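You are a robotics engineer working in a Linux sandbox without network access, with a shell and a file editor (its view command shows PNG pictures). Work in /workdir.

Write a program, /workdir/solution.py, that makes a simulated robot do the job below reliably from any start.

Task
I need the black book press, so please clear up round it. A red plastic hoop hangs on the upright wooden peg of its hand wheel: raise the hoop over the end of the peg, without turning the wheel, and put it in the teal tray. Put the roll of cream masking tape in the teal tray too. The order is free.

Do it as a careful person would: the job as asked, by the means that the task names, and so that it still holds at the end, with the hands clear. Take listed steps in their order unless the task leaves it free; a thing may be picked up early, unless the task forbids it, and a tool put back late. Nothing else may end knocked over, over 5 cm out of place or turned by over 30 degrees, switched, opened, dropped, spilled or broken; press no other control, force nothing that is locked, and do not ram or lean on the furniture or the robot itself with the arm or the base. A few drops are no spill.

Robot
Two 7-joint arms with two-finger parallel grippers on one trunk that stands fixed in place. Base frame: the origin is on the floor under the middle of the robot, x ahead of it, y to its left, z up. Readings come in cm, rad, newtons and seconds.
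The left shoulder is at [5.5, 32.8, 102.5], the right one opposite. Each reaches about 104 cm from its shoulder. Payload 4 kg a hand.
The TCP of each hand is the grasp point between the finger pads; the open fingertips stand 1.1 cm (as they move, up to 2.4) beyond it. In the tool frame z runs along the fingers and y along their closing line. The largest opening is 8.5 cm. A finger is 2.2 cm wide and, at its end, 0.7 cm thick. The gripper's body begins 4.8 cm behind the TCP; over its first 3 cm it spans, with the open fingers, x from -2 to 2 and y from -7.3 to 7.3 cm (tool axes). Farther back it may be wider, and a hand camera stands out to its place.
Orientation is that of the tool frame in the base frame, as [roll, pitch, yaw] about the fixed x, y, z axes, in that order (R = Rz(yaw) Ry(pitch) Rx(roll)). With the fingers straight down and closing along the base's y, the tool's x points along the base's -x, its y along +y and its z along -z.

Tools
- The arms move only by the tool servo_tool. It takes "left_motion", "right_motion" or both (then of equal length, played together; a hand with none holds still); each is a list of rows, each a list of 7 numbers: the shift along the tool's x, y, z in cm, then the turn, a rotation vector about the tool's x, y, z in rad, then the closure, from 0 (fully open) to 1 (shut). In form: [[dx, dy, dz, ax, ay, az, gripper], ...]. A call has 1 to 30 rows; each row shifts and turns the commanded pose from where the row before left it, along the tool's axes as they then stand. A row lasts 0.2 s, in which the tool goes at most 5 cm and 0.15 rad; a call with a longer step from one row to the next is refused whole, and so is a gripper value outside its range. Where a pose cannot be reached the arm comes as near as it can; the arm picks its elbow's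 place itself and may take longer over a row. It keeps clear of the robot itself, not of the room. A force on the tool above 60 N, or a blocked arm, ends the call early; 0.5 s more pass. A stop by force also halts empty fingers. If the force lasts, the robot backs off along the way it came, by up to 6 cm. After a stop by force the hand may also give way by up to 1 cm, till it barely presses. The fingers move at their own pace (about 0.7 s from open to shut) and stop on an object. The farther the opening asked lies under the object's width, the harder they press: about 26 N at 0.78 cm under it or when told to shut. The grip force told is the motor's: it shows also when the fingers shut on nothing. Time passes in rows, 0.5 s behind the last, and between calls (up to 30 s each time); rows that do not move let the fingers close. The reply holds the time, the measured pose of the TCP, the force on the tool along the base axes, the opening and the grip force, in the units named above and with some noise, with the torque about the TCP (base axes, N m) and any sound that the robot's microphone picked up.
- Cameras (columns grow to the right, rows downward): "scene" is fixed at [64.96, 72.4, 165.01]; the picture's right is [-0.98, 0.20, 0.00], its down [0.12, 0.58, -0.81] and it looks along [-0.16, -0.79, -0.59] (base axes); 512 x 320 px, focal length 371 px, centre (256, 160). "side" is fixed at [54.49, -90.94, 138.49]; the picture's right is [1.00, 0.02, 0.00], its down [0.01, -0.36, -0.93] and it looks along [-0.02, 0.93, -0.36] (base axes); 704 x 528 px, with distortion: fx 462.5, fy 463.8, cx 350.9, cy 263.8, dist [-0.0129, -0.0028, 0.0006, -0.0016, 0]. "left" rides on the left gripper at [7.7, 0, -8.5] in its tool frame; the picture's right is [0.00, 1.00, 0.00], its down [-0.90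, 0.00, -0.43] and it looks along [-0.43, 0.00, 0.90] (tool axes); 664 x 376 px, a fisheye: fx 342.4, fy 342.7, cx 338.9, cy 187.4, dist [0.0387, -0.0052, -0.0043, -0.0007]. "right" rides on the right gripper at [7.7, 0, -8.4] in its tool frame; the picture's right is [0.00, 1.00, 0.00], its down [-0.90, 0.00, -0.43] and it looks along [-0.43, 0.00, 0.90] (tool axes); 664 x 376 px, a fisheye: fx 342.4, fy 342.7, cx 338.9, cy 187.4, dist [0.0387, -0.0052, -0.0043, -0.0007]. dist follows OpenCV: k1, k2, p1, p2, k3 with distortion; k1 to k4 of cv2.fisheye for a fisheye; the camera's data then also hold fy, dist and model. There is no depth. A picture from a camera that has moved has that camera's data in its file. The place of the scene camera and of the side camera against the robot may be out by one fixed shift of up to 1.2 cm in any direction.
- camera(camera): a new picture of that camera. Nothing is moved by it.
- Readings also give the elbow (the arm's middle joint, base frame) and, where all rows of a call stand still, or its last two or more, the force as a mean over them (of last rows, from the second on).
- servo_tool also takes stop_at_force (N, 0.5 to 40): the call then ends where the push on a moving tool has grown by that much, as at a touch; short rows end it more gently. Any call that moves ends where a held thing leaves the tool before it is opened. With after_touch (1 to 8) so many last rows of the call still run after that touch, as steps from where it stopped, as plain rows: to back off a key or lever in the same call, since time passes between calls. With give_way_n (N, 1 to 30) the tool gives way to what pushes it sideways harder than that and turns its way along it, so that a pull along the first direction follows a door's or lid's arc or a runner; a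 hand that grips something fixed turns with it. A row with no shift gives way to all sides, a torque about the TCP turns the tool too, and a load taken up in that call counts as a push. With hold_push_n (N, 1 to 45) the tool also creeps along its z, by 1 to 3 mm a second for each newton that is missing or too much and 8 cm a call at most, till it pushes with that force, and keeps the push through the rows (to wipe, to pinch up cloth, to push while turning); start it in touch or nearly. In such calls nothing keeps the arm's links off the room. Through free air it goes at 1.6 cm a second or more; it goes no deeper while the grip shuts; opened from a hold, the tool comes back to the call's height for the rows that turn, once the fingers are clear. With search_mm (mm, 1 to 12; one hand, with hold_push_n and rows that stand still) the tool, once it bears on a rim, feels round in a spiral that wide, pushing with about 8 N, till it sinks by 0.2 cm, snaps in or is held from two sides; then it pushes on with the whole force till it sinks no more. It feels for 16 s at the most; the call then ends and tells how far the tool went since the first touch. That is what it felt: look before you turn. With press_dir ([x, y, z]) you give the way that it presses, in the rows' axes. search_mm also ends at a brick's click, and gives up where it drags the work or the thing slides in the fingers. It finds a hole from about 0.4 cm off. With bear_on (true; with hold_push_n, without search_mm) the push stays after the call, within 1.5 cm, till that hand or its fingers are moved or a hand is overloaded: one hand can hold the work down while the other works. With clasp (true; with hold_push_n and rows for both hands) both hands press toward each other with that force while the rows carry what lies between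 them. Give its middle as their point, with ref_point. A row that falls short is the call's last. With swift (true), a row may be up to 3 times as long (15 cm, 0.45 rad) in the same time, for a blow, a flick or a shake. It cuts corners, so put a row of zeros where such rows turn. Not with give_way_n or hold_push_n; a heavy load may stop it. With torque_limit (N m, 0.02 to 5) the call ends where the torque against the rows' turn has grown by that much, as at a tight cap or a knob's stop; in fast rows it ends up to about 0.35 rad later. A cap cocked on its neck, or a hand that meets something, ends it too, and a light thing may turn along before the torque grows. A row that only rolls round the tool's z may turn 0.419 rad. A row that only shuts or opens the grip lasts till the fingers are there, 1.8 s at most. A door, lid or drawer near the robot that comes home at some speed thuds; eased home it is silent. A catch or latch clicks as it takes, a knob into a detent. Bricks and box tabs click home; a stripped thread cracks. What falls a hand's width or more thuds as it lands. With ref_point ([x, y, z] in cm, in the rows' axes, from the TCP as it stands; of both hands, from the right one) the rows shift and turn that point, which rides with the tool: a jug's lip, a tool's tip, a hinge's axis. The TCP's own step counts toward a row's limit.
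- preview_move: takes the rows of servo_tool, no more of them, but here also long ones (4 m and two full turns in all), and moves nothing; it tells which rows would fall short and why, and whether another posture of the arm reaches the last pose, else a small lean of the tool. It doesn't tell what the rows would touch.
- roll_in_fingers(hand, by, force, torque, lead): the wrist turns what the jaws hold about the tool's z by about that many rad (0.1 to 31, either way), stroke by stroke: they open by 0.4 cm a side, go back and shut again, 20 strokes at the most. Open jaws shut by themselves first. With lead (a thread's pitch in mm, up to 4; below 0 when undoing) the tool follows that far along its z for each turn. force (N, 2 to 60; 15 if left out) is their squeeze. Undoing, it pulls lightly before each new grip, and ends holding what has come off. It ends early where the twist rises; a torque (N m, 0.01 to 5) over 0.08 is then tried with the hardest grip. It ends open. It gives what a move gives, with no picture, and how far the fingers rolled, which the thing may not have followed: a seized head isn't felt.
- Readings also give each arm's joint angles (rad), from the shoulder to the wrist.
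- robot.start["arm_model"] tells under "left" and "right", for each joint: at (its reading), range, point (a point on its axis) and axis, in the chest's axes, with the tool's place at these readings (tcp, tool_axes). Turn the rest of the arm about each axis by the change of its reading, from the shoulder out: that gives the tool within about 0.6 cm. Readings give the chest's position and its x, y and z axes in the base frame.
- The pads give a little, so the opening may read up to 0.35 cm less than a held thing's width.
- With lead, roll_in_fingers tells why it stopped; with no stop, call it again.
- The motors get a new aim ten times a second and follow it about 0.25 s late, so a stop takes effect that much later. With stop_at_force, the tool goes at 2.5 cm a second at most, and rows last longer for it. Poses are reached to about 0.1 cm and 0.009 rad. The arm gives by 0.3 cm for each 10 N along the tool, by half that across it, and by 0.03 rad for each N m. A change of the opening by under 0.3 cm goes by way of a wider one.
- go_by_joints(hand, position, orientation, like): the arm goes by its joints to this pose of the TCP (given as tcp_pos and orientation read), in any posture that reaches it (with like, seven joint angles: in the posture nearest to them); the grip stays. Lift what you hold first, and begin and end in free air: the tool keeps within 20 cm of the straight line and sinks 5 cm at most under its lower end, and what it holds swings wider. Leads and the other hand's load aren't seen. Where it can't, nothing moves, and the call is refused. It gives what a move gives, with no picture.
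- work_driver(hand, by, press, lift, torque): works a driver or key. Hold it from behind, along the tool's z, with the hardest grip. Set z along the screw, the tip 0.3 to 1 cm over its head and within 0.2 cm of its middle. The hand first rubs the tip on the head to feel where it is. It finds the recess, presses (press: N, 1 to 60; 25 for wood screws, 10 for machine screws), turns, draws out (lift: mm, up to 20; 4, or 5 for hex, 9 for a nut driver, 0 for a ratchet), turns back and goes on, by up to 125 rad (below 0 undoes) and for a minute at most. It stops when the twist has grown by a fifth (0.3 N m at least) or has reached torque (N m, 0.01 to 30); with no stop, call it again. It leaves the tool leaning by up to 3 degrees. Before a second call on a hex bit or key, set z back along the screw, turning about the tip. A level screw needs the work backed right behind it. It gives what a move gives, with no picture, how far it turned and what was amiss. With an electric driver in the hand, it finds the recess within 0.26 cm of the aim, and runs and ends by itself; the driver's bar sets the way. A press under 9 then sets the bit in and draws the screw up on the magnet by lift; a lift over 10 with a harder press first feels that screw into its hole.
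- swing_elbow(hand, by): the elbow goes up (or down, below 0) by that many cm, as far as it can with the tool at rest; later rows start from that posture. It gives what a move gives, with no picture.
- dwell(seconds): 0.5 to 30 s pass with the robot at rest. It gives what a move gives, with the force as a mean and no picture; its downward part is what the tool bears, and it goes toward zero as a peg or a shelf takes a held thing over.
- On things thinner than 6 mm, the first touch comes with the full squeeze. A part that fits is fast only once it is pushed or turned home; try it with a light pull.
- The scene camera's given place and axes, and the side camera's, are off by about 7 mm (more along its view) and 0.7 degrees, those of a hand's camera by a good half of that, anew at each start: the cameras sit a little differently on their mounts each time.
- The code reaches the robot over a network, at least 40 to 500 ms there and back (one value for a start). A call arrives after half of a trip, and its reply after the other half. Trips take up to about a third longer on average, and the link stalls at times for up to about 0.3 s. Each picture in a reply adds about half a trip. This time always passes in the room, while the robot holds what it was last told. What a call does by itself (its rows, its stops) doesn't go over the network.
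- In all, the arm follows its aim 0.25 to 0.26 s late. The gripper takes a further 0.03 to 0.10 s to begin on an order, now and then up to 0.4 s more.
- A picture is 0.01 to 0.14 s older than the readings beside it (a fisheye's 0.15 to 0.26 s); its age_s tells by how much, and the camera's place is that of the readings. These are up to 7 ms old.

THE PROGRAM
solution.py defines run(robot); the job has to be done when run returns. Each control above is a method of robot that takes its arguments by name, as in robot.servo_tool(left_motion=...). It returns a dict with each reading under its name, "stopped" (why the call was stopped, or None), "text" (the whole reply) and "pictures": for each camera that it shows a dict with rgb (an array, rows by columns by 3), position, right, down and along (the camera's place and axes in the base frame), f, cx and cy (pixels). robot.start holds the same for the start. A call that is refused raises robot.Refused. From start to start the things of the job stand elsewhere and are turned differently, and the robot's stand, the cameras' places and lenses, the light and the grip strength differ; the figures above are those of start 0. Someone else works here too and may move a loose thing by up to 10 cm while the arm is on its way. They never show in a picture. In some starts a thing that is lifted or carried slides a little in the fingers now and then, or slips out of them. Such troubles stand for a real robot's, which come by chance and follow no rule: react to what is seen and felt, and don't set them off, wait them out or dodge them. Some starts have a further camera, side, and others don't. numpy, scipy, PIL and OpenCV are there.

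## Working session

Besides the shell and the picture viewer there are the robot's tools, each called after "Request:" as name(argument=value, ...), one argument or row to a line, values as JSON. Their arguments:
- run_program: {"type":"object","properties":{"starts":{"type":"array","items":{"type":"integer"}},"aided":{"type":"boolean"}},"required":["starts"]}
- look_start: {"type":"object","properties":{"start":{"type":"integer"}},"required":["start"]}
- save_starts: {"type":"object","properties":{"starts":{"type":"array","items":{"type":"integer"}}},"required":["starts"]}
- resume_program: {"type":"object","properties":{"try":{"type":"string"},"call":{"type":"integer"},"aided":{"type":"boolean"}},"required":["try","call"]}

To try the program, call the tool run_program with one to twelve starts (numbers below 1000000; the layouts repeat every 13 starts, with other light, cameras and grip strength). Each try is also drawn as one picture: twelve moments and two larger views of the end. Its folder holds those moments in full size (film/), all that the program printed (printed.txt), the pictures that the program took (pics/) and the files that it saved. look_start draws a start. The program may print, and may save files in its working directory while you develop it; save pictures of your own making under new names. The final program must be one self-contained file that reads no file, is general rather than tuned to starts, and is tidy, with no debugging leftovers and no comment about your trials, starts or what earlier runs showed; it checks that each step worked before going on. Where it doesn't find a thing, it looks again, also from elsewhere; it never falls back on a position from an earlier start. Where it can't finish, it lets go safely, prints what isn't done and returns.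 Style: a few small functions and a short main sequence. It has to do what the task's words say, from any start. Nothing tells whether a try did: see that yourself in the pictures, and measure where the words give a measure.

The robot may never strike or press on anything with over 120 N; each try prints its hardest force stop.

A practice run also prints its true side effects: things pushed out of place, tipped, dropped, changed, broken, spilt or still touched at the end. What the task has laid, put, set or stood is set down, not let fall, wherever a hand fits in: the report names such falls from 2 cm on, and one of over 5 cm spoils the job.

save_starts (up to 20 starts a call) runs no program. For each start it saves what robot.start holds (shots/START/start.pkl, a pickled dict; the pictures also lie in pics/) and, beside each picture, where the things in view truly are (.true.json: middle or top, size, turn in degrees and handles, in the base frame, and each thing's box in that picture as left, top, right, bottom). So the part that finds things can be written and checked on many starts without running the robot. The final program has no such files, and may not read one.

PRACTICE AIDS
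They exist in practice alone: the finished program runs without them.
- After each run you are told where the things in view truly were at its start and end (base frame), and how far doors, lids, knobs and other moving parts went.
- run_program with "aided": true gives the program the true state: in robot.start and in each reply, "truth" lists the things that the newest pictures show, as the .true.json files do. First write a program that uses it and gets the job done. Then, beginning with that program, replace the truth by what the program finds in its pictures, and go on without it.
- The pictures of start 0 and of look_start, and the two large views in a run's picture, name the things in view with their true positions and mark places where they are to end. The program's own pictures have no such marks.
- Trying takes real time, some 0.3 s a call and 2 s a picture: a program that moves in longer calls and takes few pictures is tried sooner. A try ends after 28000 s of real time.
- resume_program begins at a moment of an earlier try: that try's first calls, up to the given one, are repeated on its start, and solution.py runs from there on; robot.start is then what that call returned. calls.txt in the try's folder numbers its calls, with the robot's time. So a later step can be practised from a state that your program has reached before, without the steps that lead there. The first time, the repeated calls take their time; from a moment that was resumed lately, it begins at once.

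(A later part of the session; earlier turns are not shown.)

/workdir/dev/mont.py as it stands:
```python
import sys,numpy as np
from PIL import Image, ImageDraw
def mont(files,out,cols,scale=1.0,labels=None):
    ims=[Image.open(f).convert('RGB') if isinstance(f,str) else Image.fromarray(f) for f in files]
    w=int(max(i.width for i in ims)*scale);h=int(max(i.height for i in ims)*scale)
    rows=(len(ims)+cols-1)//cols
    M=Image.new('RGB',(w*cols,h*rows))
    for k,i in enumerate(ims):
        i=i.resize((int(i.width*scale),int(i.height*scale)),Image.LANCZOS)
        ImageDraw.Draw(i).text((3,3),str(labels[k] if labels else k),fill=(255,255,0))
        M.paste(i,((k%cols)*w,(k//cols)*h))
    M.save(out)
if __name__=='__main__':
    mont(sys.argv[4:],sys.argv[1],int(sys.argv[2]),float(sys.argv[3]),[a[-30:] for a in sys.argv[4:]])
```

View /workdir/dev/m3.png

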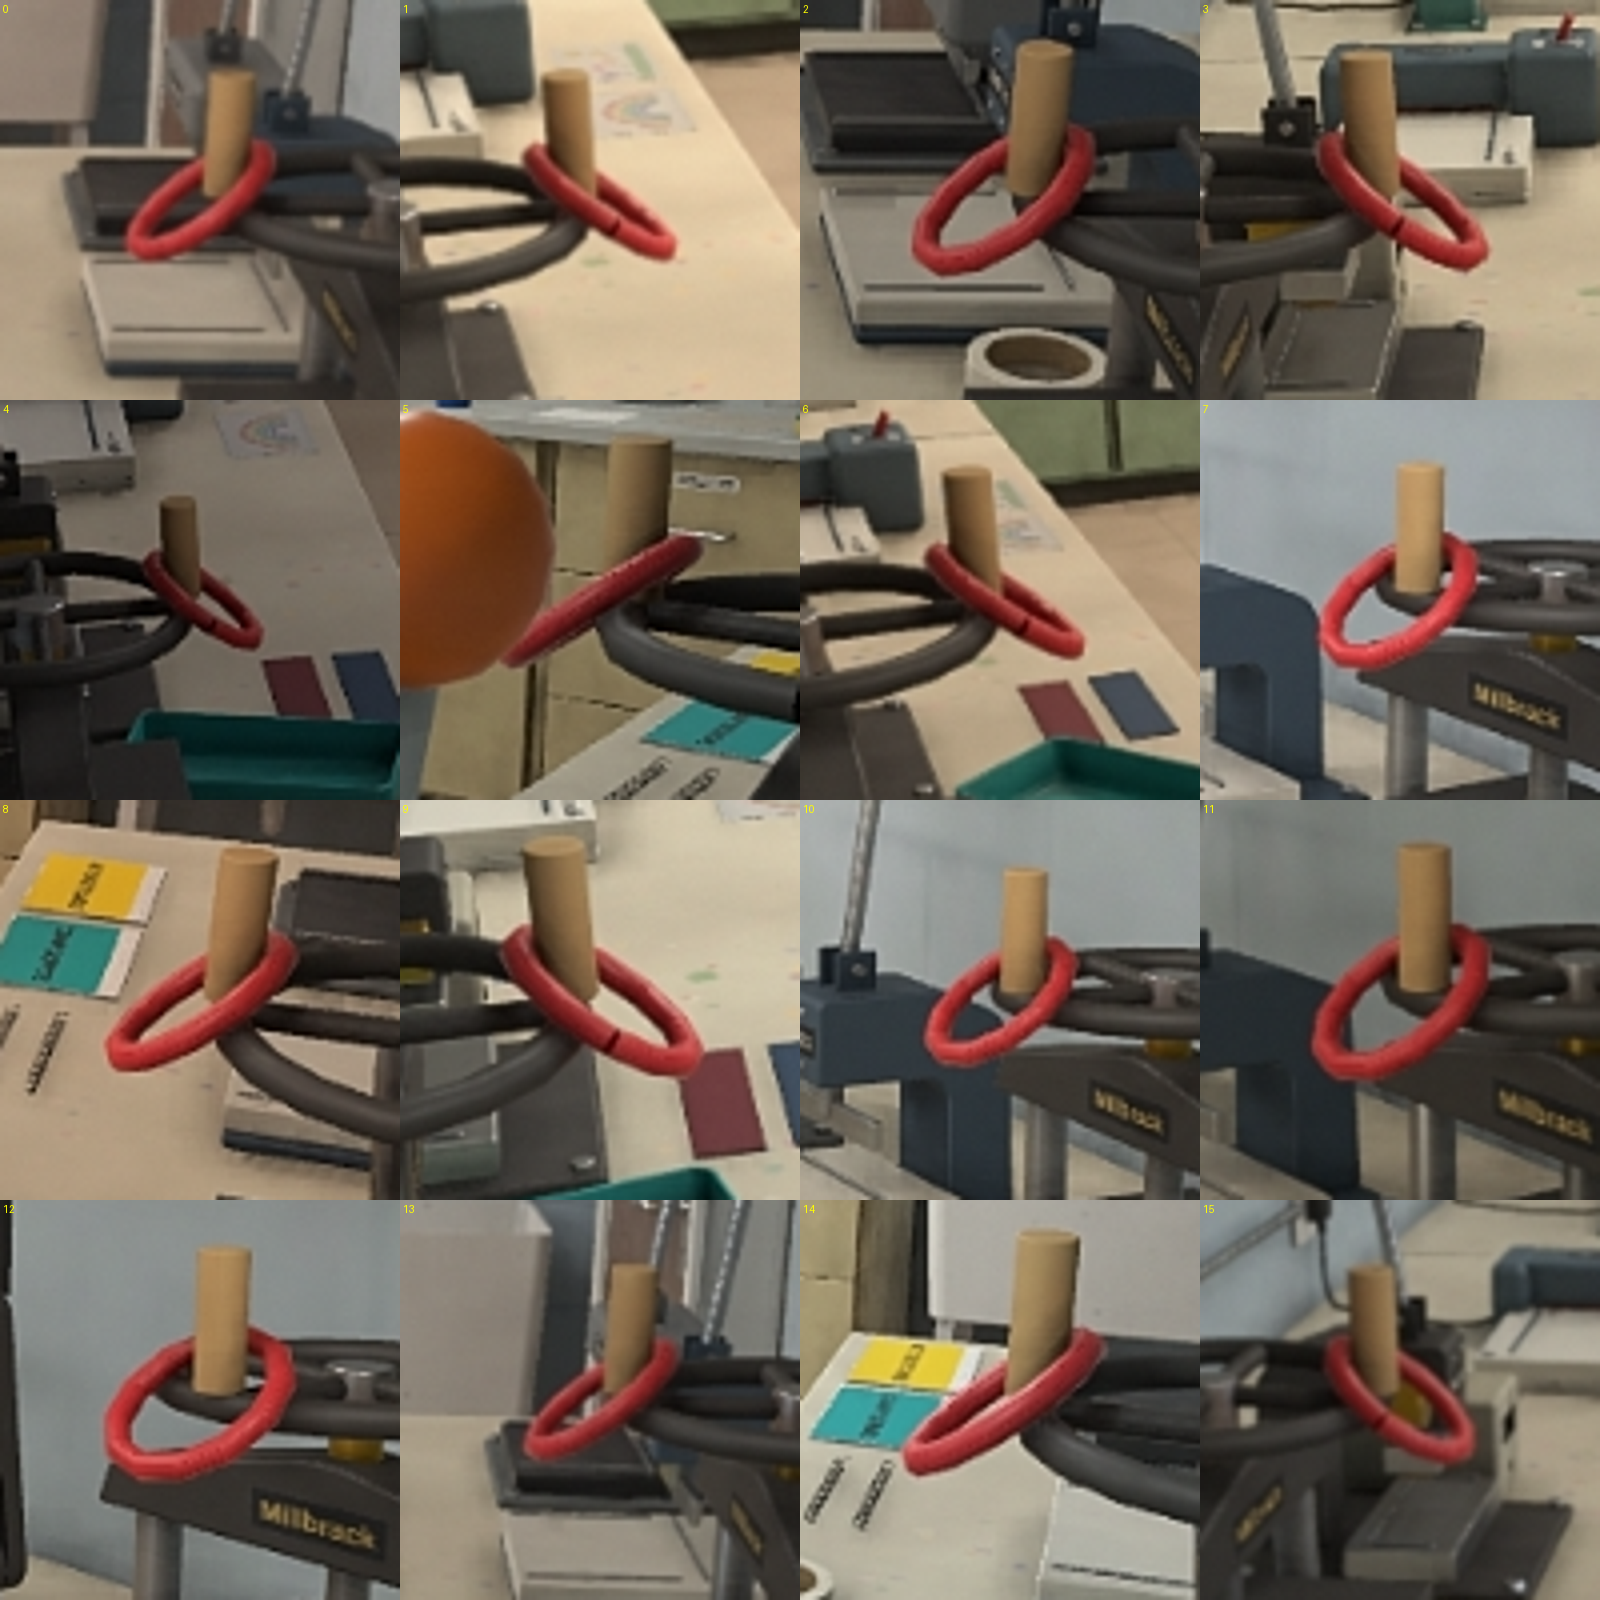

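```bash
cd /workdir && cat > solution.py <<'E'
import numpy as np, pickle
from scipy.spatial.transform import Rotation as Rot

def pose(r, h):
    return np.array(r[h+'_tcp_pos']), Rot.from_euler('xyz', r[h+'_orientation']).as_matrix()

def rows_to(p, R, p1, R1, g, step=4.0, turn=0.14):
    w = Rot.from_matrix(R.T @ R1).as_rotvec()
    n = int(max(1, np.ceil(np.linalg.norm(p1-p)/step), np.ceil(np.linalg.norm(w)/turn)))
    rows = []
    for i in range(n):
        rows.append([*(R.T @ (p1-p)/n), *(w/n), g])
        R = R @ Rot.from_rotvec(w/n).as_matrix()
    return [[float(v) for v in r] for r in rows]

DOWN = np.diag([-1., 1, -1])
def ori(yaw=0, pitch=0):
    return Rot.from_euler('y', -pitch, degrees=True).as_matrix() @ Rot.from_euler('z', yaw, degrees=True).as_matrix() @ DOWN

def run(robot):
    st = {'r': robot.start}
    log = []
    def go(h, p, R, g=0):
        rows = rows_to(*pose(st['r'], h), np.array(p, float), R, g)
        st['r'] = robot.servo_tool(**{h+'_motion': rows})
        print(h, p, st['r']['stopped'], st['r'][h+'_tcp_pos'], st['r'][h+'_joint angles'], st['r'][h+'_elbow'], list(st['r']['pictures']))
    def shot(c):
        r = robot.camera(camera=c); log.append(r); return r
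    T = {t['name']: np.array(t['centre']) for t in robot.start['truth'] if 'centre' in t}
    hoop, tray, tape = T['plastic hoop'], T['finished tray'], T['masking tape roll']
    pv = robot.preview_move(right_motion=[[0,0,0,0,0,1.5,0],[-80,0,0,0,0,0,0]])
    print({k: v for k, v in pv.items() if k != 'pictures'})
    pv = robot.preview_move(right_motion=[[0,0,0,0,0,-1.5,0]])
    print({k: v for k, v in pv.items() if k != 'pictures'})
    go('left', [58, 28, 118], ori())
    print(st['r']['text'])
    go('right', [58, -28, 118], ori())
    shot('left'); print(shot('right')['text'])
    go('left', [tape[0]-2, tape[1]+4, 100], ori())
    shot('left')
    go('left', [50, 33, 115], ori())
    go('right', [tray[0], tray[1], 102], ori())
    shot('right')
    go('right', [50, -25, 118], ori())
    go('right', hoop + [-12, 0, 9], ori(0, 20))
    shot('right'); shot('side')
    go('right', hoop + [-12, 0, 9], ori(0, 20), 0.7)
    st['r'] = robot.dwell(seconds=1)
    shot('right')
    pickle.dump(log, open('log.pkl', 'wb'))
E
```

```text
(no output)
```

Request:
run_program(
  starts=[0],
  aided=true,
)

```text
start 0: the program ran to its end; ended at 19 s after 18 calls; force stops 0; side effects: none; picture: runs/002_start0/film.png
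truly, at the start (base frame, cm): plastic hoop middle [69.6, -3.0, 111.2], turned 90.0 degrees; finished tray top [59.3, -28.9, 86.4], turned 71.0 degrees; masking tape roll middle [59.7, 15.0, 87.0], turned 70.0 degrees; binding wire middle [53.8, 28.2, 86.5], turned -90.0 degrees; binding wire middle [57.3, 28.2, 86.5], turned -90.0 degrees; finished tray middle [59.3, -28.9, 87.7], turned 71.0 degrees; song page block middle [55.3, 47.2, 86.2], turned -90.0 degrees; leather bookmark middle [53.8, -52.8, 86.1], turned -90.0 degrees; leather bookmark middle [59.3, -52.8, 86.1], turned -90.0 degrees; glued journal middle [57.3, -8.8, 86.7], turned -90.0 degrees; sketch page block middle [55.3, 64.2, 86.2], turned -90.0 degrees
truly, at the end (base frame, cm): plastic hoop middle [69.6, -3.0, 111.2], turned 90.0 degrees; finished tray top [59.3, -28.9, 86.4], turned 71.0 degrees; masking tape roll middle [59.7, 15.0, 87.0], turned 70.0 degrees; book press crank wheel middle [78.5, -3.0, 111.3], turned to 0.0 degrees (shut 0.0, open 1080.0); binding wire middle [53.8, 28.2, 86.5], turned -90.0 degrees; binding wire middle [57.3, 28.2, 86.5], turned -90.0 degrees; song page block middle [55.3, 47.2, 86.2], turned -90.0 degrees; glued journal middle [57.3, -8.8, 86.7], turned -90.0 degrees; book press platen middle [79.3, -3.0, 97.1], slid to 0.0 (shut 0.0, open 5.9); book press rubber pad middle [79.3, -3.0, 95.3], slid to -0.0 (shut 0.0, open 1.2); wire closer lever middle [85.1, 45.0, 114.8], turned to -0.0 degrees (shut 0.0, open 60.0); finished tray middle [59.3, -28.9, 87.7], turned 71.0 degrees; wire closer ram middle [82.3, 45.0, 95.9], slid to 0.0 (shut 0.0, open 3.2); sketch page block middle [55.3, 64.2, 86.2], turned -90.0 degrees
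truly, parts that move: wire closer lever turns from 0 (shut) to 60 (open) degrees: -0 at the start, -0 to -0 on the way, -0 at the end; wire closer ram slides from 0 (shut) to 32 (open) mm: 0 at the start, 0 to 0 on the way, 0 at the end; book press crank wheel turns from 0 (shut) to 1080 (open) degrees: 0 at the start, 0 to 0 on the way, 0 at the end; book press platen slides from 0 (shut) to 59 (open) mm: 0 at the start, 0 to 0 on the way, 0 at the end; book press rubber pad slides from 0 (shut) to 12 (open) mm: -0 at the start, -0 to -0 on the way, -0 at the end; hot foil stamper lever turns from 0 (shut) to 70 (open) degrees: -0 at the start, -0 to -0 on the way, -0 at the end; hot foil stamper ram slides from 0 (shut) to 34 (open) mm: 0 at the start, 0 to 0 on the way, 0 at the end
7.2, 86.2], 'size': [14.8, 10.5, 0.4], 'yaw': -90.0, 'tilt': 0, 'foot_top_z': [86.0, 86.4]}, {'name': 'leather bookmark', 'centre': [53.8, -52.8, 86.1], 'size': [14.0, 4.0, 0.3], 'yaw': -90.0, 'tilt': 0, 'foot_top_z': [86.0, 86.3]}, {'name': 'leather bookmark', 'centre': [59.3, -52.8, 86.1], 'size': [14.0, 4.0, 0.3], 'yaw': -90.0, 'tilt': 0, 'foot_top_z': [86.0, 86.3]}, {'name': 'glued journal', 'centre': [57.3, -8.8, 86.7], 'size': [15.0, 11.0, 1.4], 'yaw': -90.0, 'tilt': 0, 'foot_top_z': [86.0, 87.4]}, {'name': 'sketch page block', 'centre': [55.3, 64.2, 86.2], 'size': [14.8, 10.5, 0.4], 'yaw': -90.0, 'tilt': 0, 'foot_top_z': [86.0, 86.4]}]}
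left [58, 28, 118] None [58.08, 28.03, 117.98] [-2.775, -0.682, -2.073, 0.611, -0.672, 2.049, -2.904] [30.78, 22.02, 134.75] []
clock: 2.4
left_tcp_pos: [58.08, 28.03, 117.98]
left_orientation: [-3.141, 0.0, 3.142]
left_force: [-0.2, 0.2, 0.5]
left_moment: [-0.02, -0.01, -0.03]
left_finger_gap: 8.53
left_grasp_force: 0.1
left_joint angles: [-2.775, -0.682, -2.073, 0.611, -0.672, 2.049, -2.904]
left_elbow: [30.78, 22.02, 134.75]
right_tcp_pos: [37.34, -33.54, 112.92]
right_orientation: [3.142, 0.0, -3.141]
right_force: [-0.4, -1.0, 1.0]
right_moment: [-0.02, -0.03, 0.02]
right_finger_gap: 8.5
right_grasp_force: 0.1
right_joint angles: [1.408, -0.129, 1.295, 1.621, 0.124, 1.555, 3.023]
right_elbow: [6.24, -37.87, 144.29]
left joints allow a turn about the tool's z of: [6.109, -0.175]
chest position: [0.02, 0.0, 102.48]
chest axes: [[1.0, 0.0, 0.0], [0.0, 1.0, 0.0], [0.0, 0.0, 1.0]]
right [58, -28, 118] None [58.01, -28.05, 117.92] [2.866, -0.693, 2.056, 0.665, 0.672, 2.007, 2.772] [31.83, -38.75, 135.42] []
taken
left [np.float64(57.7), np.float64(19.0), 100] None [57.57, 19.12, 99.88] [-2.407, -0.771, -2.044, 1.197, -0.667, 1.541, -2.899] [27.07, 11.99, 132.34] []
left [50, 33, 115] None [49.98, 33.0, 115.11] [-2.539, -0.49, -1.934, 1.133, -0.473, 1.794, -2.693] [22.0, 20.3, 139.4] []
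right [np.float64(59.3), np.float64(-28.9), 102] None [59.29, -28.81, 102.09] [2.676, -0.756, 2.051, 1.196, 0.654, 1.545, 2.637] [32.04, -44.25, 133.3] []
right [50, -25, 118] None [50.03, -25.03, 118.01] [2.672, -0.511, 1.934, 1.04, 0.497, 1.866, 2.608] [24.47, -40.87, 139.5] []
right [ 57.6  -3.  120.2] None [54.97, -10.52, 119.51] [3.06, -0.695, 1.641, 0.897, 0.997, 1.89, 2.239] [32.47, -34.08, 135.13] []
right [ 57.6  -3.  120.2] None [55.09, -10.43, 119.56] [3.068, -0.682, 1.679, 0.887, 0.972, 1.88, 2.251] [32.2, -33.77, 135.53] []
```

```bash
cd /workdir && ls -R runs/002_start0 | head -60; cut -c1-900 runs/002_start0/printed.txt | head -4; cat runs/002_start0/calls.txt | cut -c1-200; python3 dev/mont.py dev/m1.png 2 1.2 runs/002_start0/pics/*.png
```

```text
runs/002_start0:
calls.txt
film
film.png
log.pkl
pics
printed.txt
solution.py

runs/002_start0/film:
00_0s.png
01_0s.png
02_5s.png
03_5s.png
04_5s.png
05_10s.png
06_10s.png
07_16s.png
08_16s.png
09_16s.png
10_19s.png
11_19s.png

runs/002_start0/pics:
000_left.json
000_left.png
000_right.json
000_right.png
000_scene.json
000_scene.png
000_side.json
000_side.png
006_left.json
006_left.png
007_right.json
007_right.png
009_left.json
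009_left.png
013_right.json
013_right.png
017_right.json
017_right.png
018_side.json
018_side.png
021_right.json
021_right.png
{'stopped': None, 'text': 'right hand would fall short: row 2 (row 2: joint 6 at its end (1 is at the shoulder); short by 31.5 cm and 0.0 rad; no clear posture reaches the last pose from here)', 'right hand would fall short': 'row 2 (row 2: joint 6 at its end (1 is at the shoulder); short by 31.5 cm and 0.0 rad; no clear posture reaches the last pose from here)', 'truth': [{'name': 'plastic hoop', 'centre': [69.6, -3.0, 111.2], 'size': [9.3, 9.3, 1.7], 'yaw': 90.0, 'tilt': 39, 'foot_top_z': [107.6, 114.8]}, {'name': 'finished tray', 'top': [59.3, -28.9, 86.4], 'size': [18.8, 9.8], 'yaw': 71.0}, {'name': 'masking tape roll', 'centre': [59.7, 15.0, 87.0], 'size': [8.4, 8.4, 2.0], 'yaw': 70.0, 'tilt': 0, 'foot_top_z': [86.0, 88.0]}, {'name': 'binding wire', 'centre': [53.8, 28.2, 86.5], 'size': [12.8, 1.1, 1.0], 'yaw': -90.0, 'tilt': 0, 'foot_top_z': [86.0, 86.9]}, {'name': 'binding wire', 
{'stopped': None, 'text': 'right hand would fall short: row 1 (row 1: joint 6, 7 at its end (1 is at the shoulder); short by 0.1 cm and 0.436 rad; another posture of the arm reaches the last pose)', 'right hand would fall short': 'row 1 (row 1: joint 6, 7 at its end (1 is at the shoulder); short by 0.1 cm and 0.436 rad; another posture of the arm reaches the last pose)', 'truth': [{'name': 'plastic hoop', 'centre': [69.6, -3.0, 111.2], 'size': [9.3, 9.3, 1.7], 'yaw': 90.0, 'tilt': 39, 'foot_top_z': [107.6, 114.8]}, {'name': 'finished tray', 'top': [59.3, -28.9, 86.4], 'size': [18.8, 9.8], 'yaw': 71.0}, {'name': 'masking tape roll', 'centre': [59.7, 15.0, 87.0], 'size': [8.4, 8.4, 2.0], 'yaw': 70.0, 'tilt': 0, 'foot_top_z': [86.0, 88.0]}, {'name': 'binding wire',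 'centre': [53.8, 28.2, 86.5], 'size': [12.8, 1.1, 1.0], 'yaw': -90.0, 'tilt': 0, 'foot_top_z': [86.0, 86.9]}, {'name': 'binding
left [58, 28, 118] None [58.08, 28.03, 117.98] [-2.775, -0.682, -2.073, 0.611, -0.672, 2.049, -2.904] [30.78, 22.02, 134.75] []
clock: 2.4
1 0.1 s preview_move
2 0.2 s preview_move
3 2.4 s servo_tool
4 5.0 s servo_tool
5 5.1 s camera
6 5.2 s camera
7 7.0 s servo_tool
8 7.1 s camera
9 8.9 s servo_tool
10 10.4 s servo_tool
11 10.5 s camera
12 12.9 s servo_tool
13 16.0 s servo_tool
14 16.1 s camera
15 16.2 s camera
16 17.0 s servo_tool
17 18.6 s dwell
18 18.6 s camera
```

View /workdir/dev/m1.png

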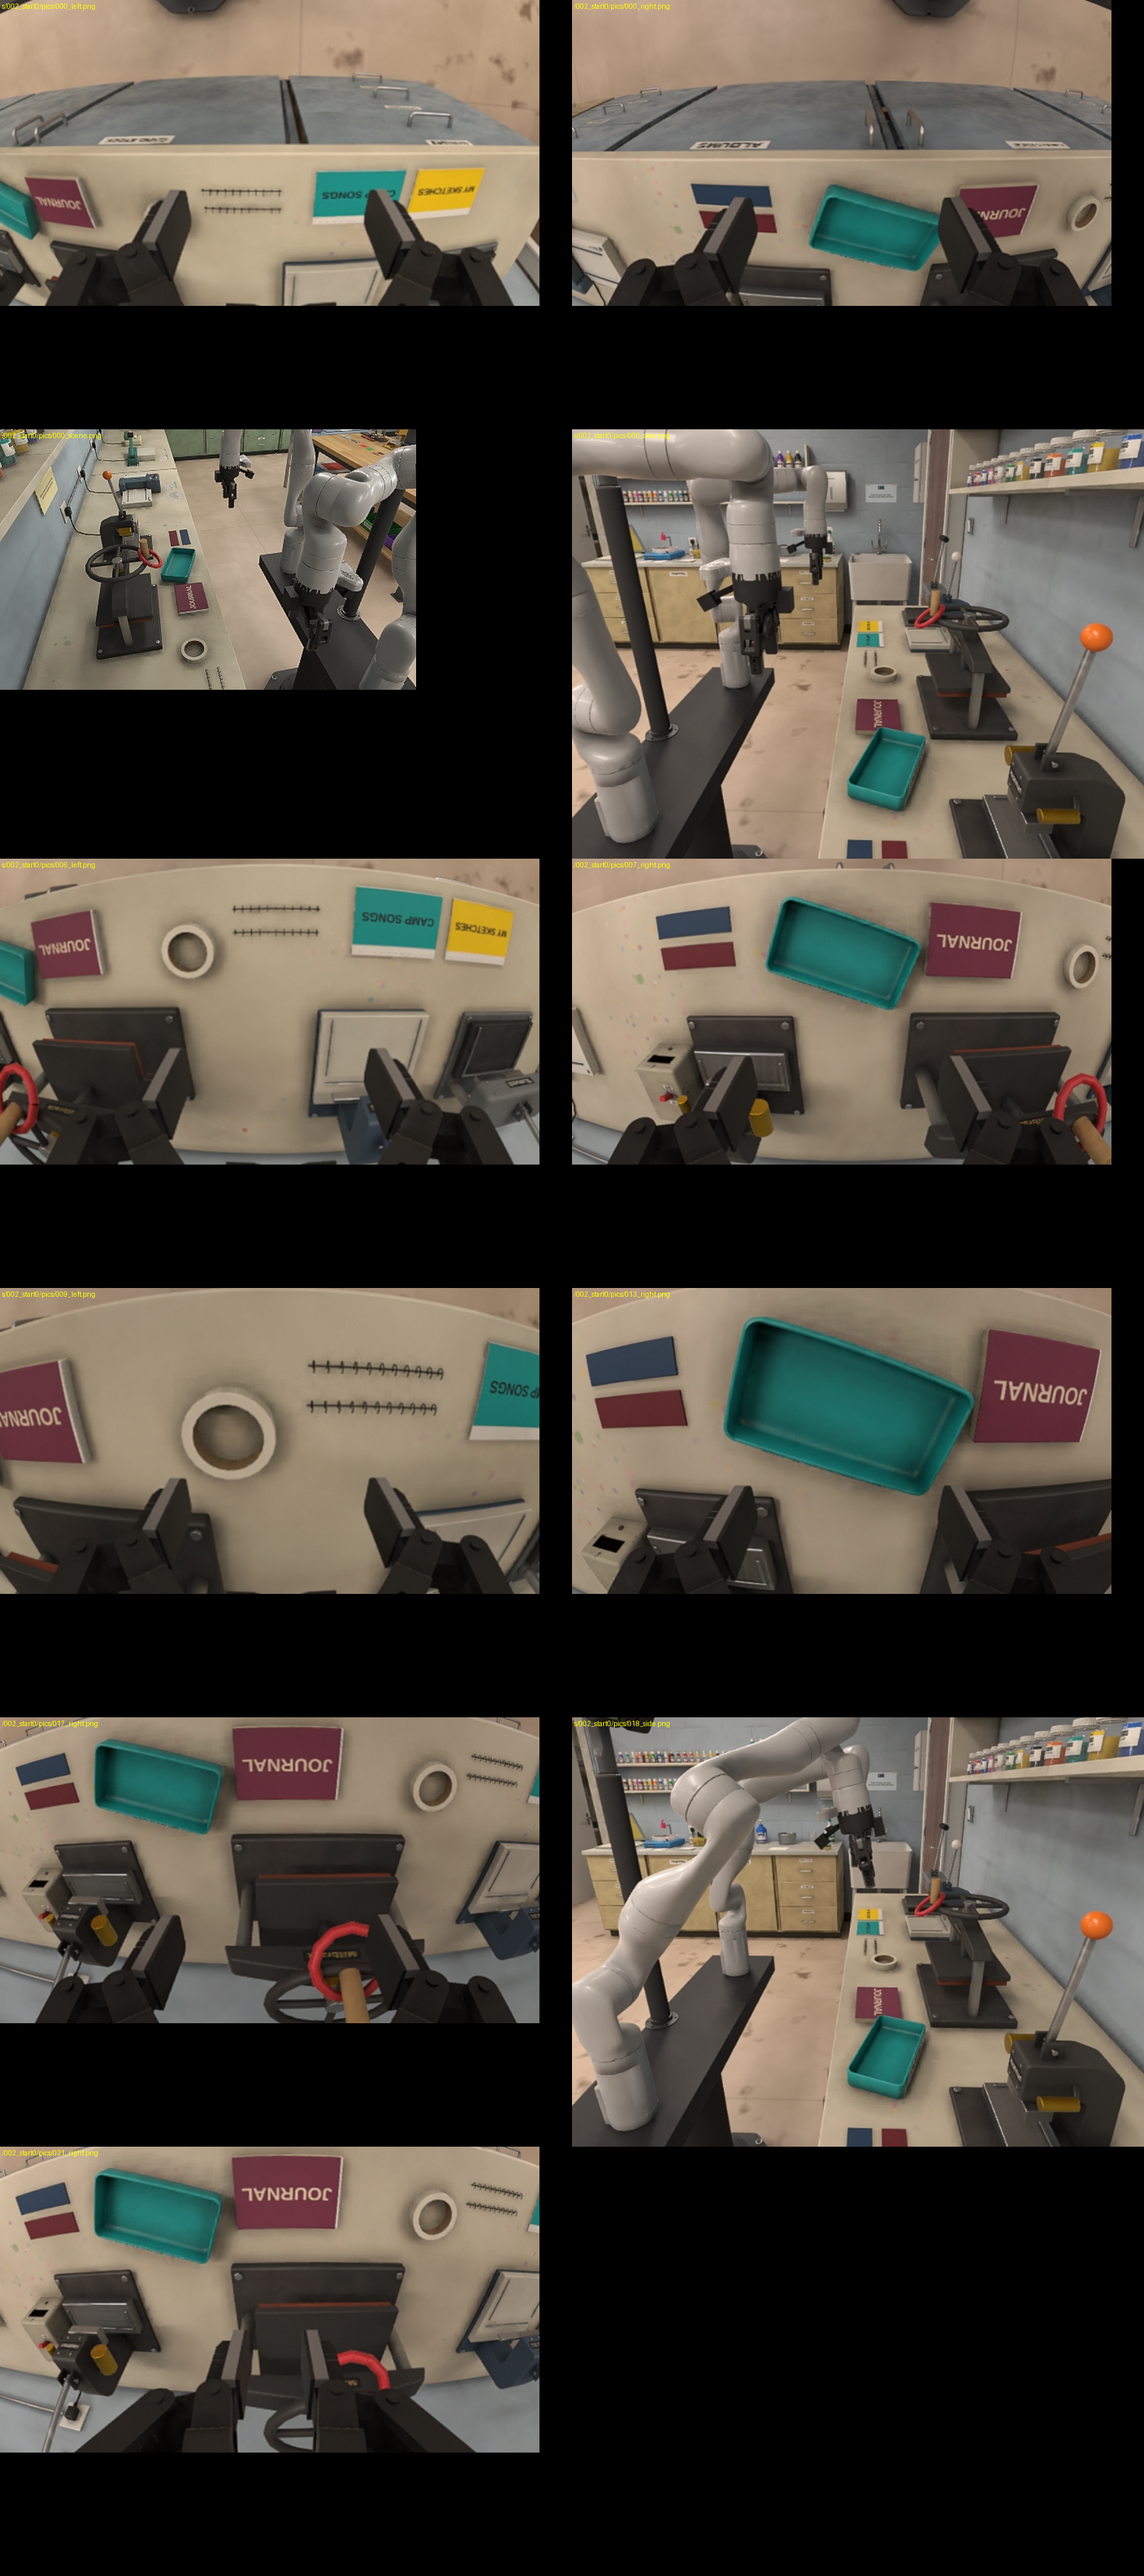

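```bash
cd /workdir && cat > solution.py <<'E'
import numpy as np, pickle
from scipy.spatial.transform import Rotation as Rot

def pose(r, h):
    return np.array(r[h+'_tcp_pos']), Rot.from_euler('xyz', r[h+'_orientation']).as_matrix()

def rows_to(p, R, p1, R1, g, n):
    w = Rot.from_matrix(R.T @ R1).as_rotvec()
    rows = []
    for i in range(n):
        rows.append([*(R.T @ (p1-p)/n), *(w/n), g])
        R = R @ Rot.from_rotvec(w/n).as_matrix()
    return [[float(v) for v in r] for r in rows]

DOWN = np.diag([1., -1, -1])
def ori(yaw=0, pitch=0, az=0):
    return Rot.from_euler('zyz', [yaw, -pitch, az], degrees=True).as_matrix() @ DOWN

def run(robot):
    st = {'r': robot.start}
    log = [robot.start]
    def show():
        r = st['r']
        for h in ('left', 'right'):
            print(h, r['clock'], r['stopped'], r[h+'_tcp_pos'], r[h+'_joint angles'], r[h+'_elbow'])
    def both(pl, Rl, pr, Rr, n=12):
        st['r'] = robot.servo_tool(left_motion=rows_to(*pose(st['r'], 'left'), np.array(pl, float), Rl, 0, n), right_motion=rows_to(*pose(st['r'], 'right'), np.array(pr, float), Rr, 0, n))
        show()
    def shot(c):
        r = robot.camera(camera=c); r['state'] = {k: v for k, v in st['r'].items() if k not in ('pictures', 'truth')}; log.append(r); return r
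    for h, s in (('left', 1), ('right', -1)):
        st['r'] = robot.go_by_joints(hand=h, position=[48, 28*s, 118], orientation=list(Rot.from_matrix(ori(0, 25)).as_euler('xyz')), like=[0, 0, 0, 1.6, 0, 1.1, 0])
        show()
    st['r'] = robot.dwell(seconds=0.5)
    shot('left'); print(shot('right').keys())
    both([52, 22, 120], ori(0, 50), [52, -22, 120], ori(0, 50))
    shot('left'); shot('right')
    both([54, 14, 112], ori(0, 25), [54, -38, 112], ori(0, 25))
    shot('left'); shot('right')
    both([54, 42, 112], ori(0, 35), [54, -12, 112], ori(0, 25))
    shot('left'); shot('right'); shot('scene')
    pickle.dump(log, open('log.pkl', 'wb'))
E
```

```text
(no output)
```

Request:
run_program(
  starts=[2],
  aided=true,
)

```text
start 2: the program ran to its end; ended at 29 s after 15 calls; force stops 0; side effects: none; picture: runs/003_start2/film.png
truly, at the start (base frame, cm): plastic hoop middle [74.6, -3.0, 111.2], turned 90.0 degrees; finished tray top [63.0, -11.1, 86.4], turned 90.0 degrees; masking tape roll middle [84.8, 29.7, 87.0], turned -28.0 degrees; leather bookmark middle [58.8, -32.1, 86.1], turned -90.0 degrees; binding wire middle [58.8, 48.9, 86.5], turned -90.0 degrees; leather bookmark middle [64.3, -32.1, 86.1], turned -90.0 degrees; binding wire middle [62.3, 48.9, 86.5], turned -90.0 degrees; glued journal middle [62.3, 11.9, 86.7], turned -90.0 degrees; finished tray middle [63.0, -11.1, 87.7], turned 90.0 degrees
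truly, at the end (base frame, cm): plastic hoop middle [74.6, -3.0, 111.2], turned 90.0 degrees; finished tray top [63.0, -11.1, 86.4], turned 90.0 degrees; masking tape roll middle [84.8, 29.7, 87.0], turned -28.0 degrees; finished tray middle [63.0, -11.1, 87.7], turned 90.0 degrees; binding wire middle [58.8, 48.9, 86.5], turned -90.0 degrees; binding wire middle [62.3, 48.9, 86.5], turned -90.0 degrees; book press crank wheel middle [83.5, -3.0, 111.3], turned to 0.0 degrees (shut 0.0, open 1080.0); leather bookmark middle [58.8, -32.1, 86.1], turned -90.0 degrees; leather bookmark middle [64.3, -32.1, 86.1], turned -90.0 degrees; book press platen middle [84.3, -3.0, 97.1], slid to 0.0 (shut 0.0, open 5.9); glued journal middle [62.3, 11.9, 86.7], turned -90.0 degrees; book press rubber pad middle [84.3, -3.0, 95.3], slid to -0.0 (shut 0.0, open 1.2); wire closer lever middle [90.1, 45.0, 114.8], turned to -0.0 degrees (shut 0.0, open 60.0); wire closer ram middle [87.3, 45.0, 95.9], slid to 0.0 (shut 0.0, open 3.2); song page block middle [60.3, 67.9, 86.2], turned -90.0 degrees
truly, parts that move: hot foil stamper lever turns from 0 (shut) to 70 (open) degrees: -0 at the start, -0 to -0 on the way, -0 at the end; book press crank wheel turns from 0 (shut) to 1080 (open) degrees: 0 at the start, 0 to 0 on the way, 0 at the end; book press platen slides from 0 (shut) to 59 (open) mm: 0 at the start, 0 to 0 on the way, 0 at the end; wire closer lever turns from 0 (shut) to 60 (open) degrees: -0 at the start, -0 to -0 on the way, -0 at the end; book press rubber pad slides from 0 (shut) to 12 (open) mm: -0 at the start, -0 to -0 on the way, -0 at the end; hot foil stamper ram slides from 0 (shut) to 34 (open) mm: 0 at the start, 0 to 0 on the way, 0 at the end; hot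 foil stamper power switch turns from -25 (shut) to 25 (open) degrees: -25 at the start, -25 to -25 on the way, -25 at the end; wire closer ram slides from 0 (shut) to 32 (open) mm: 0 at the start, 0 to 0 on the way, 0 at the end
left 7.9 None [48.01, 28.01, 118.0] [-0.192, -0.04, -0.333, 1.559, 0.049, 1.192, -0.152] [4.23, 33.44, 144.35]
right 7.9 None [37.35, -33.53, 112.91] [1.408, -0.129, 1.295, 1.621, 0.124, 1.555, 3.023] [6.18, -37.96, 144.12]
left 17.9 None [48.01, 28.01, 118.01] [-0.192, -0.04, -0.333, 1.559, 0.049, 1.192, -0.152] [4.23, 33.44, 144.35]
right 17.9 None [47.98, -27.98, 118.0] [0.101, -0.047, -0.065, 1.569, 0.075, 1.189, -0.18] [4.39, -33.77, 144.57]
dict_keys(['stopped', 'text', 'taken', 'truth', 'pictures', 'state'])
left 22.0 None [51.95, 22.11, 120.0] [-0.199, -0.166, -0.531, 1.843, 0.337, 0.637, -0.552] [-1.2, 32.35, 144.04]
right 22.0 None [52.01, -21.99, 119.97] [0.0, -0.154, -0.368, 1.845, 0.398, 0.651, -0.609] [-0.59, -33.6, 143.96]
left 25.2 None [53.94, 13.72, 112.16] [-0.003, 0.265, -0.672, 1.461, 0.459, 1.134, -0.745] [16.79, 33.74, 143.34]
right 25.2 None [54.18, -37.88, 112.12] [-0.122, 0.101, 0.028, 1.604, -0.086, 1.005, 0.187] [10.17, -34.18, 144.53]
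left 28.3 None [54.11, 41.96, 111.89] [-0.67, 0.038, -0.386, 1.772, -0.23, 0.754, 0.415] [6.75, 34.67, 144.39]
right 28.3 None [53.9, -12.19, 111.74] [0.4, 0.232, -0.18, 1.461, 0.309, 1.096, -0.658] [14.82, -29.62, 143.42]
```

```bash
cd /workdir && python3 dev/mont.py dev/m1.png 2 1 $(ls runs/003_start2/pics/*.png | grep -v 000_ | grep -v scene)
```

```text
(no output)
```

View /workdir/dev/m1.png

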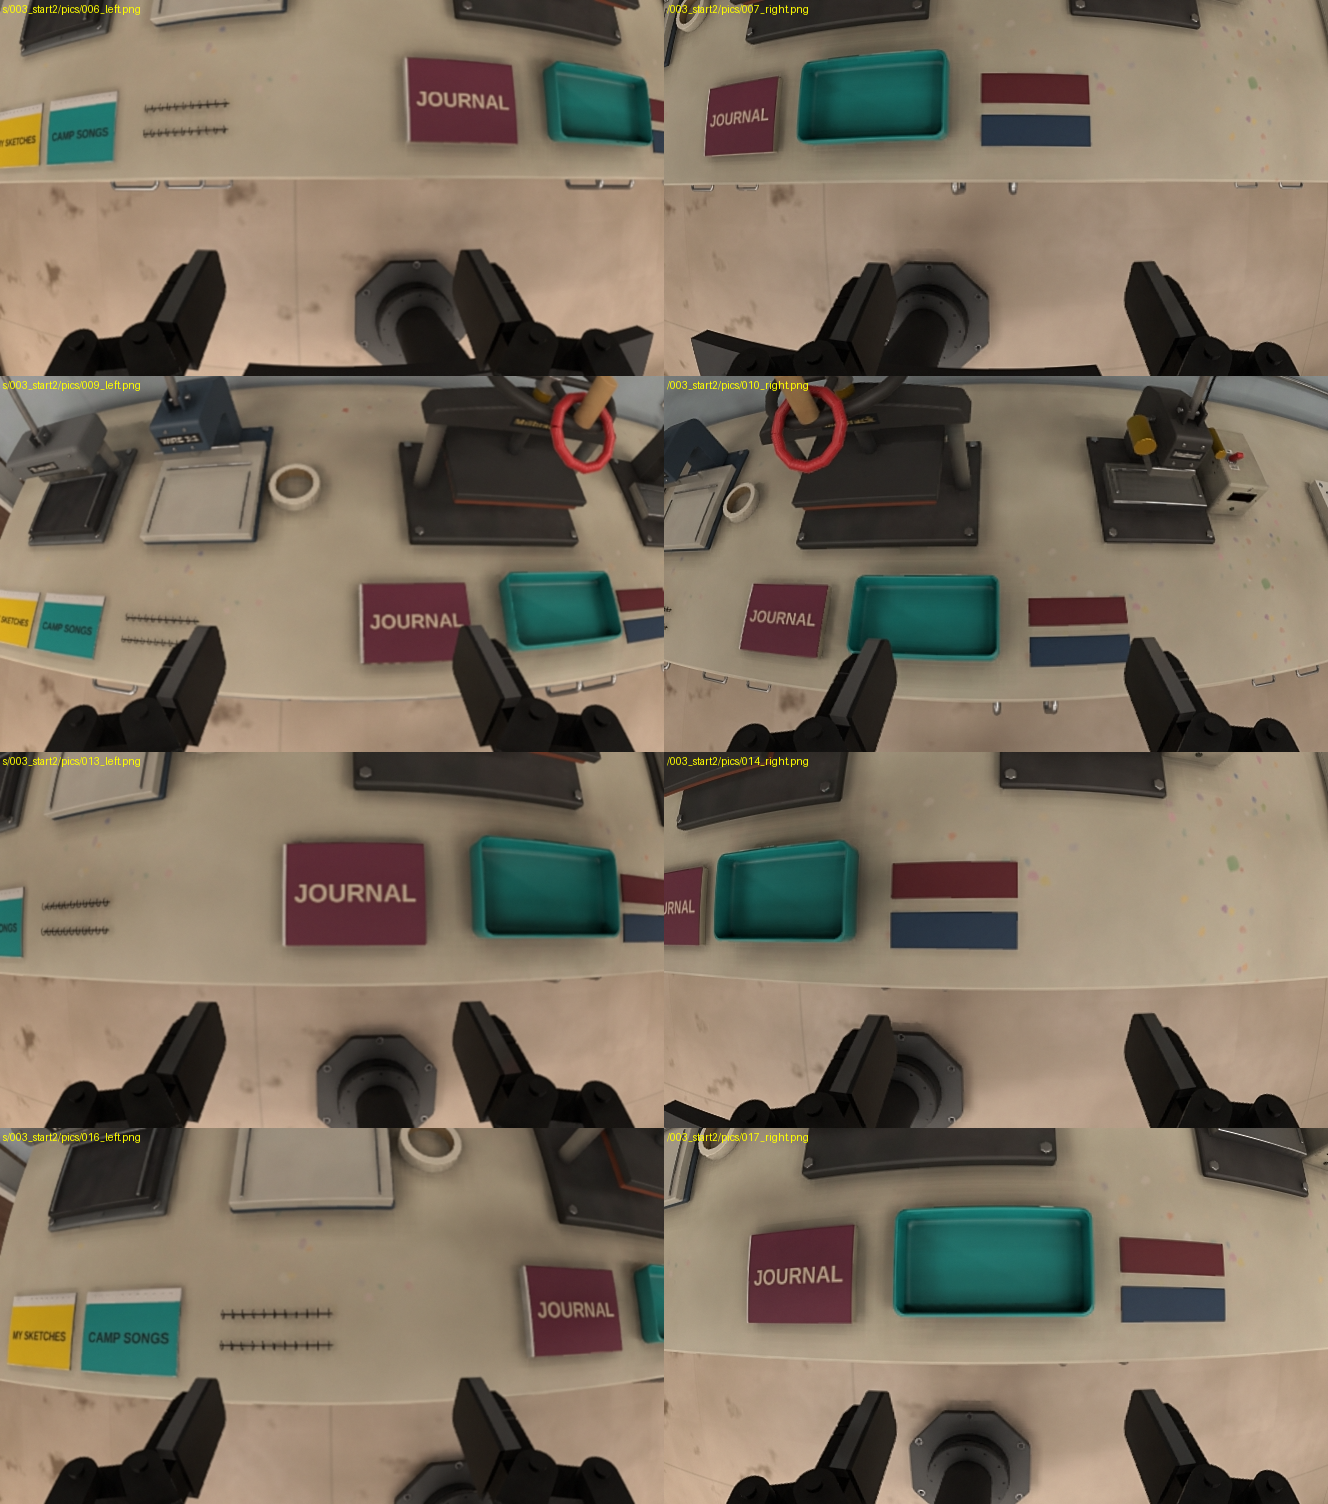

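```bash
cd /workdir && python3 - <<'E'
s=open('solution.py').read()
i=s.index("    both([52, 22, 120], ori(0, 50)")
s=s[:i]+'''    both([53, 22, 120], ori(0, 50), [53, -22, 120], ori(0, 50))
    shot('left'); shot('right')
    both([53, 40, 120], ori(0, 50), [53, -2, 120], ori(0, 50))
    shot('left'); shot('right')
    pickle.dump(log, open('log.pkl', 'wb'))
'''
s=s.replace("        show()\n    def shot","    def shot").replace("        show()\n    st['r'] = robot.dwell","    st['r'] = robot.dwell").replace("print(shot('right').keys())","shot('right')")
open('solution.py','w').write(s)
E
cp solution.py dev/survey_prog.py
```

```text
(no output)
```

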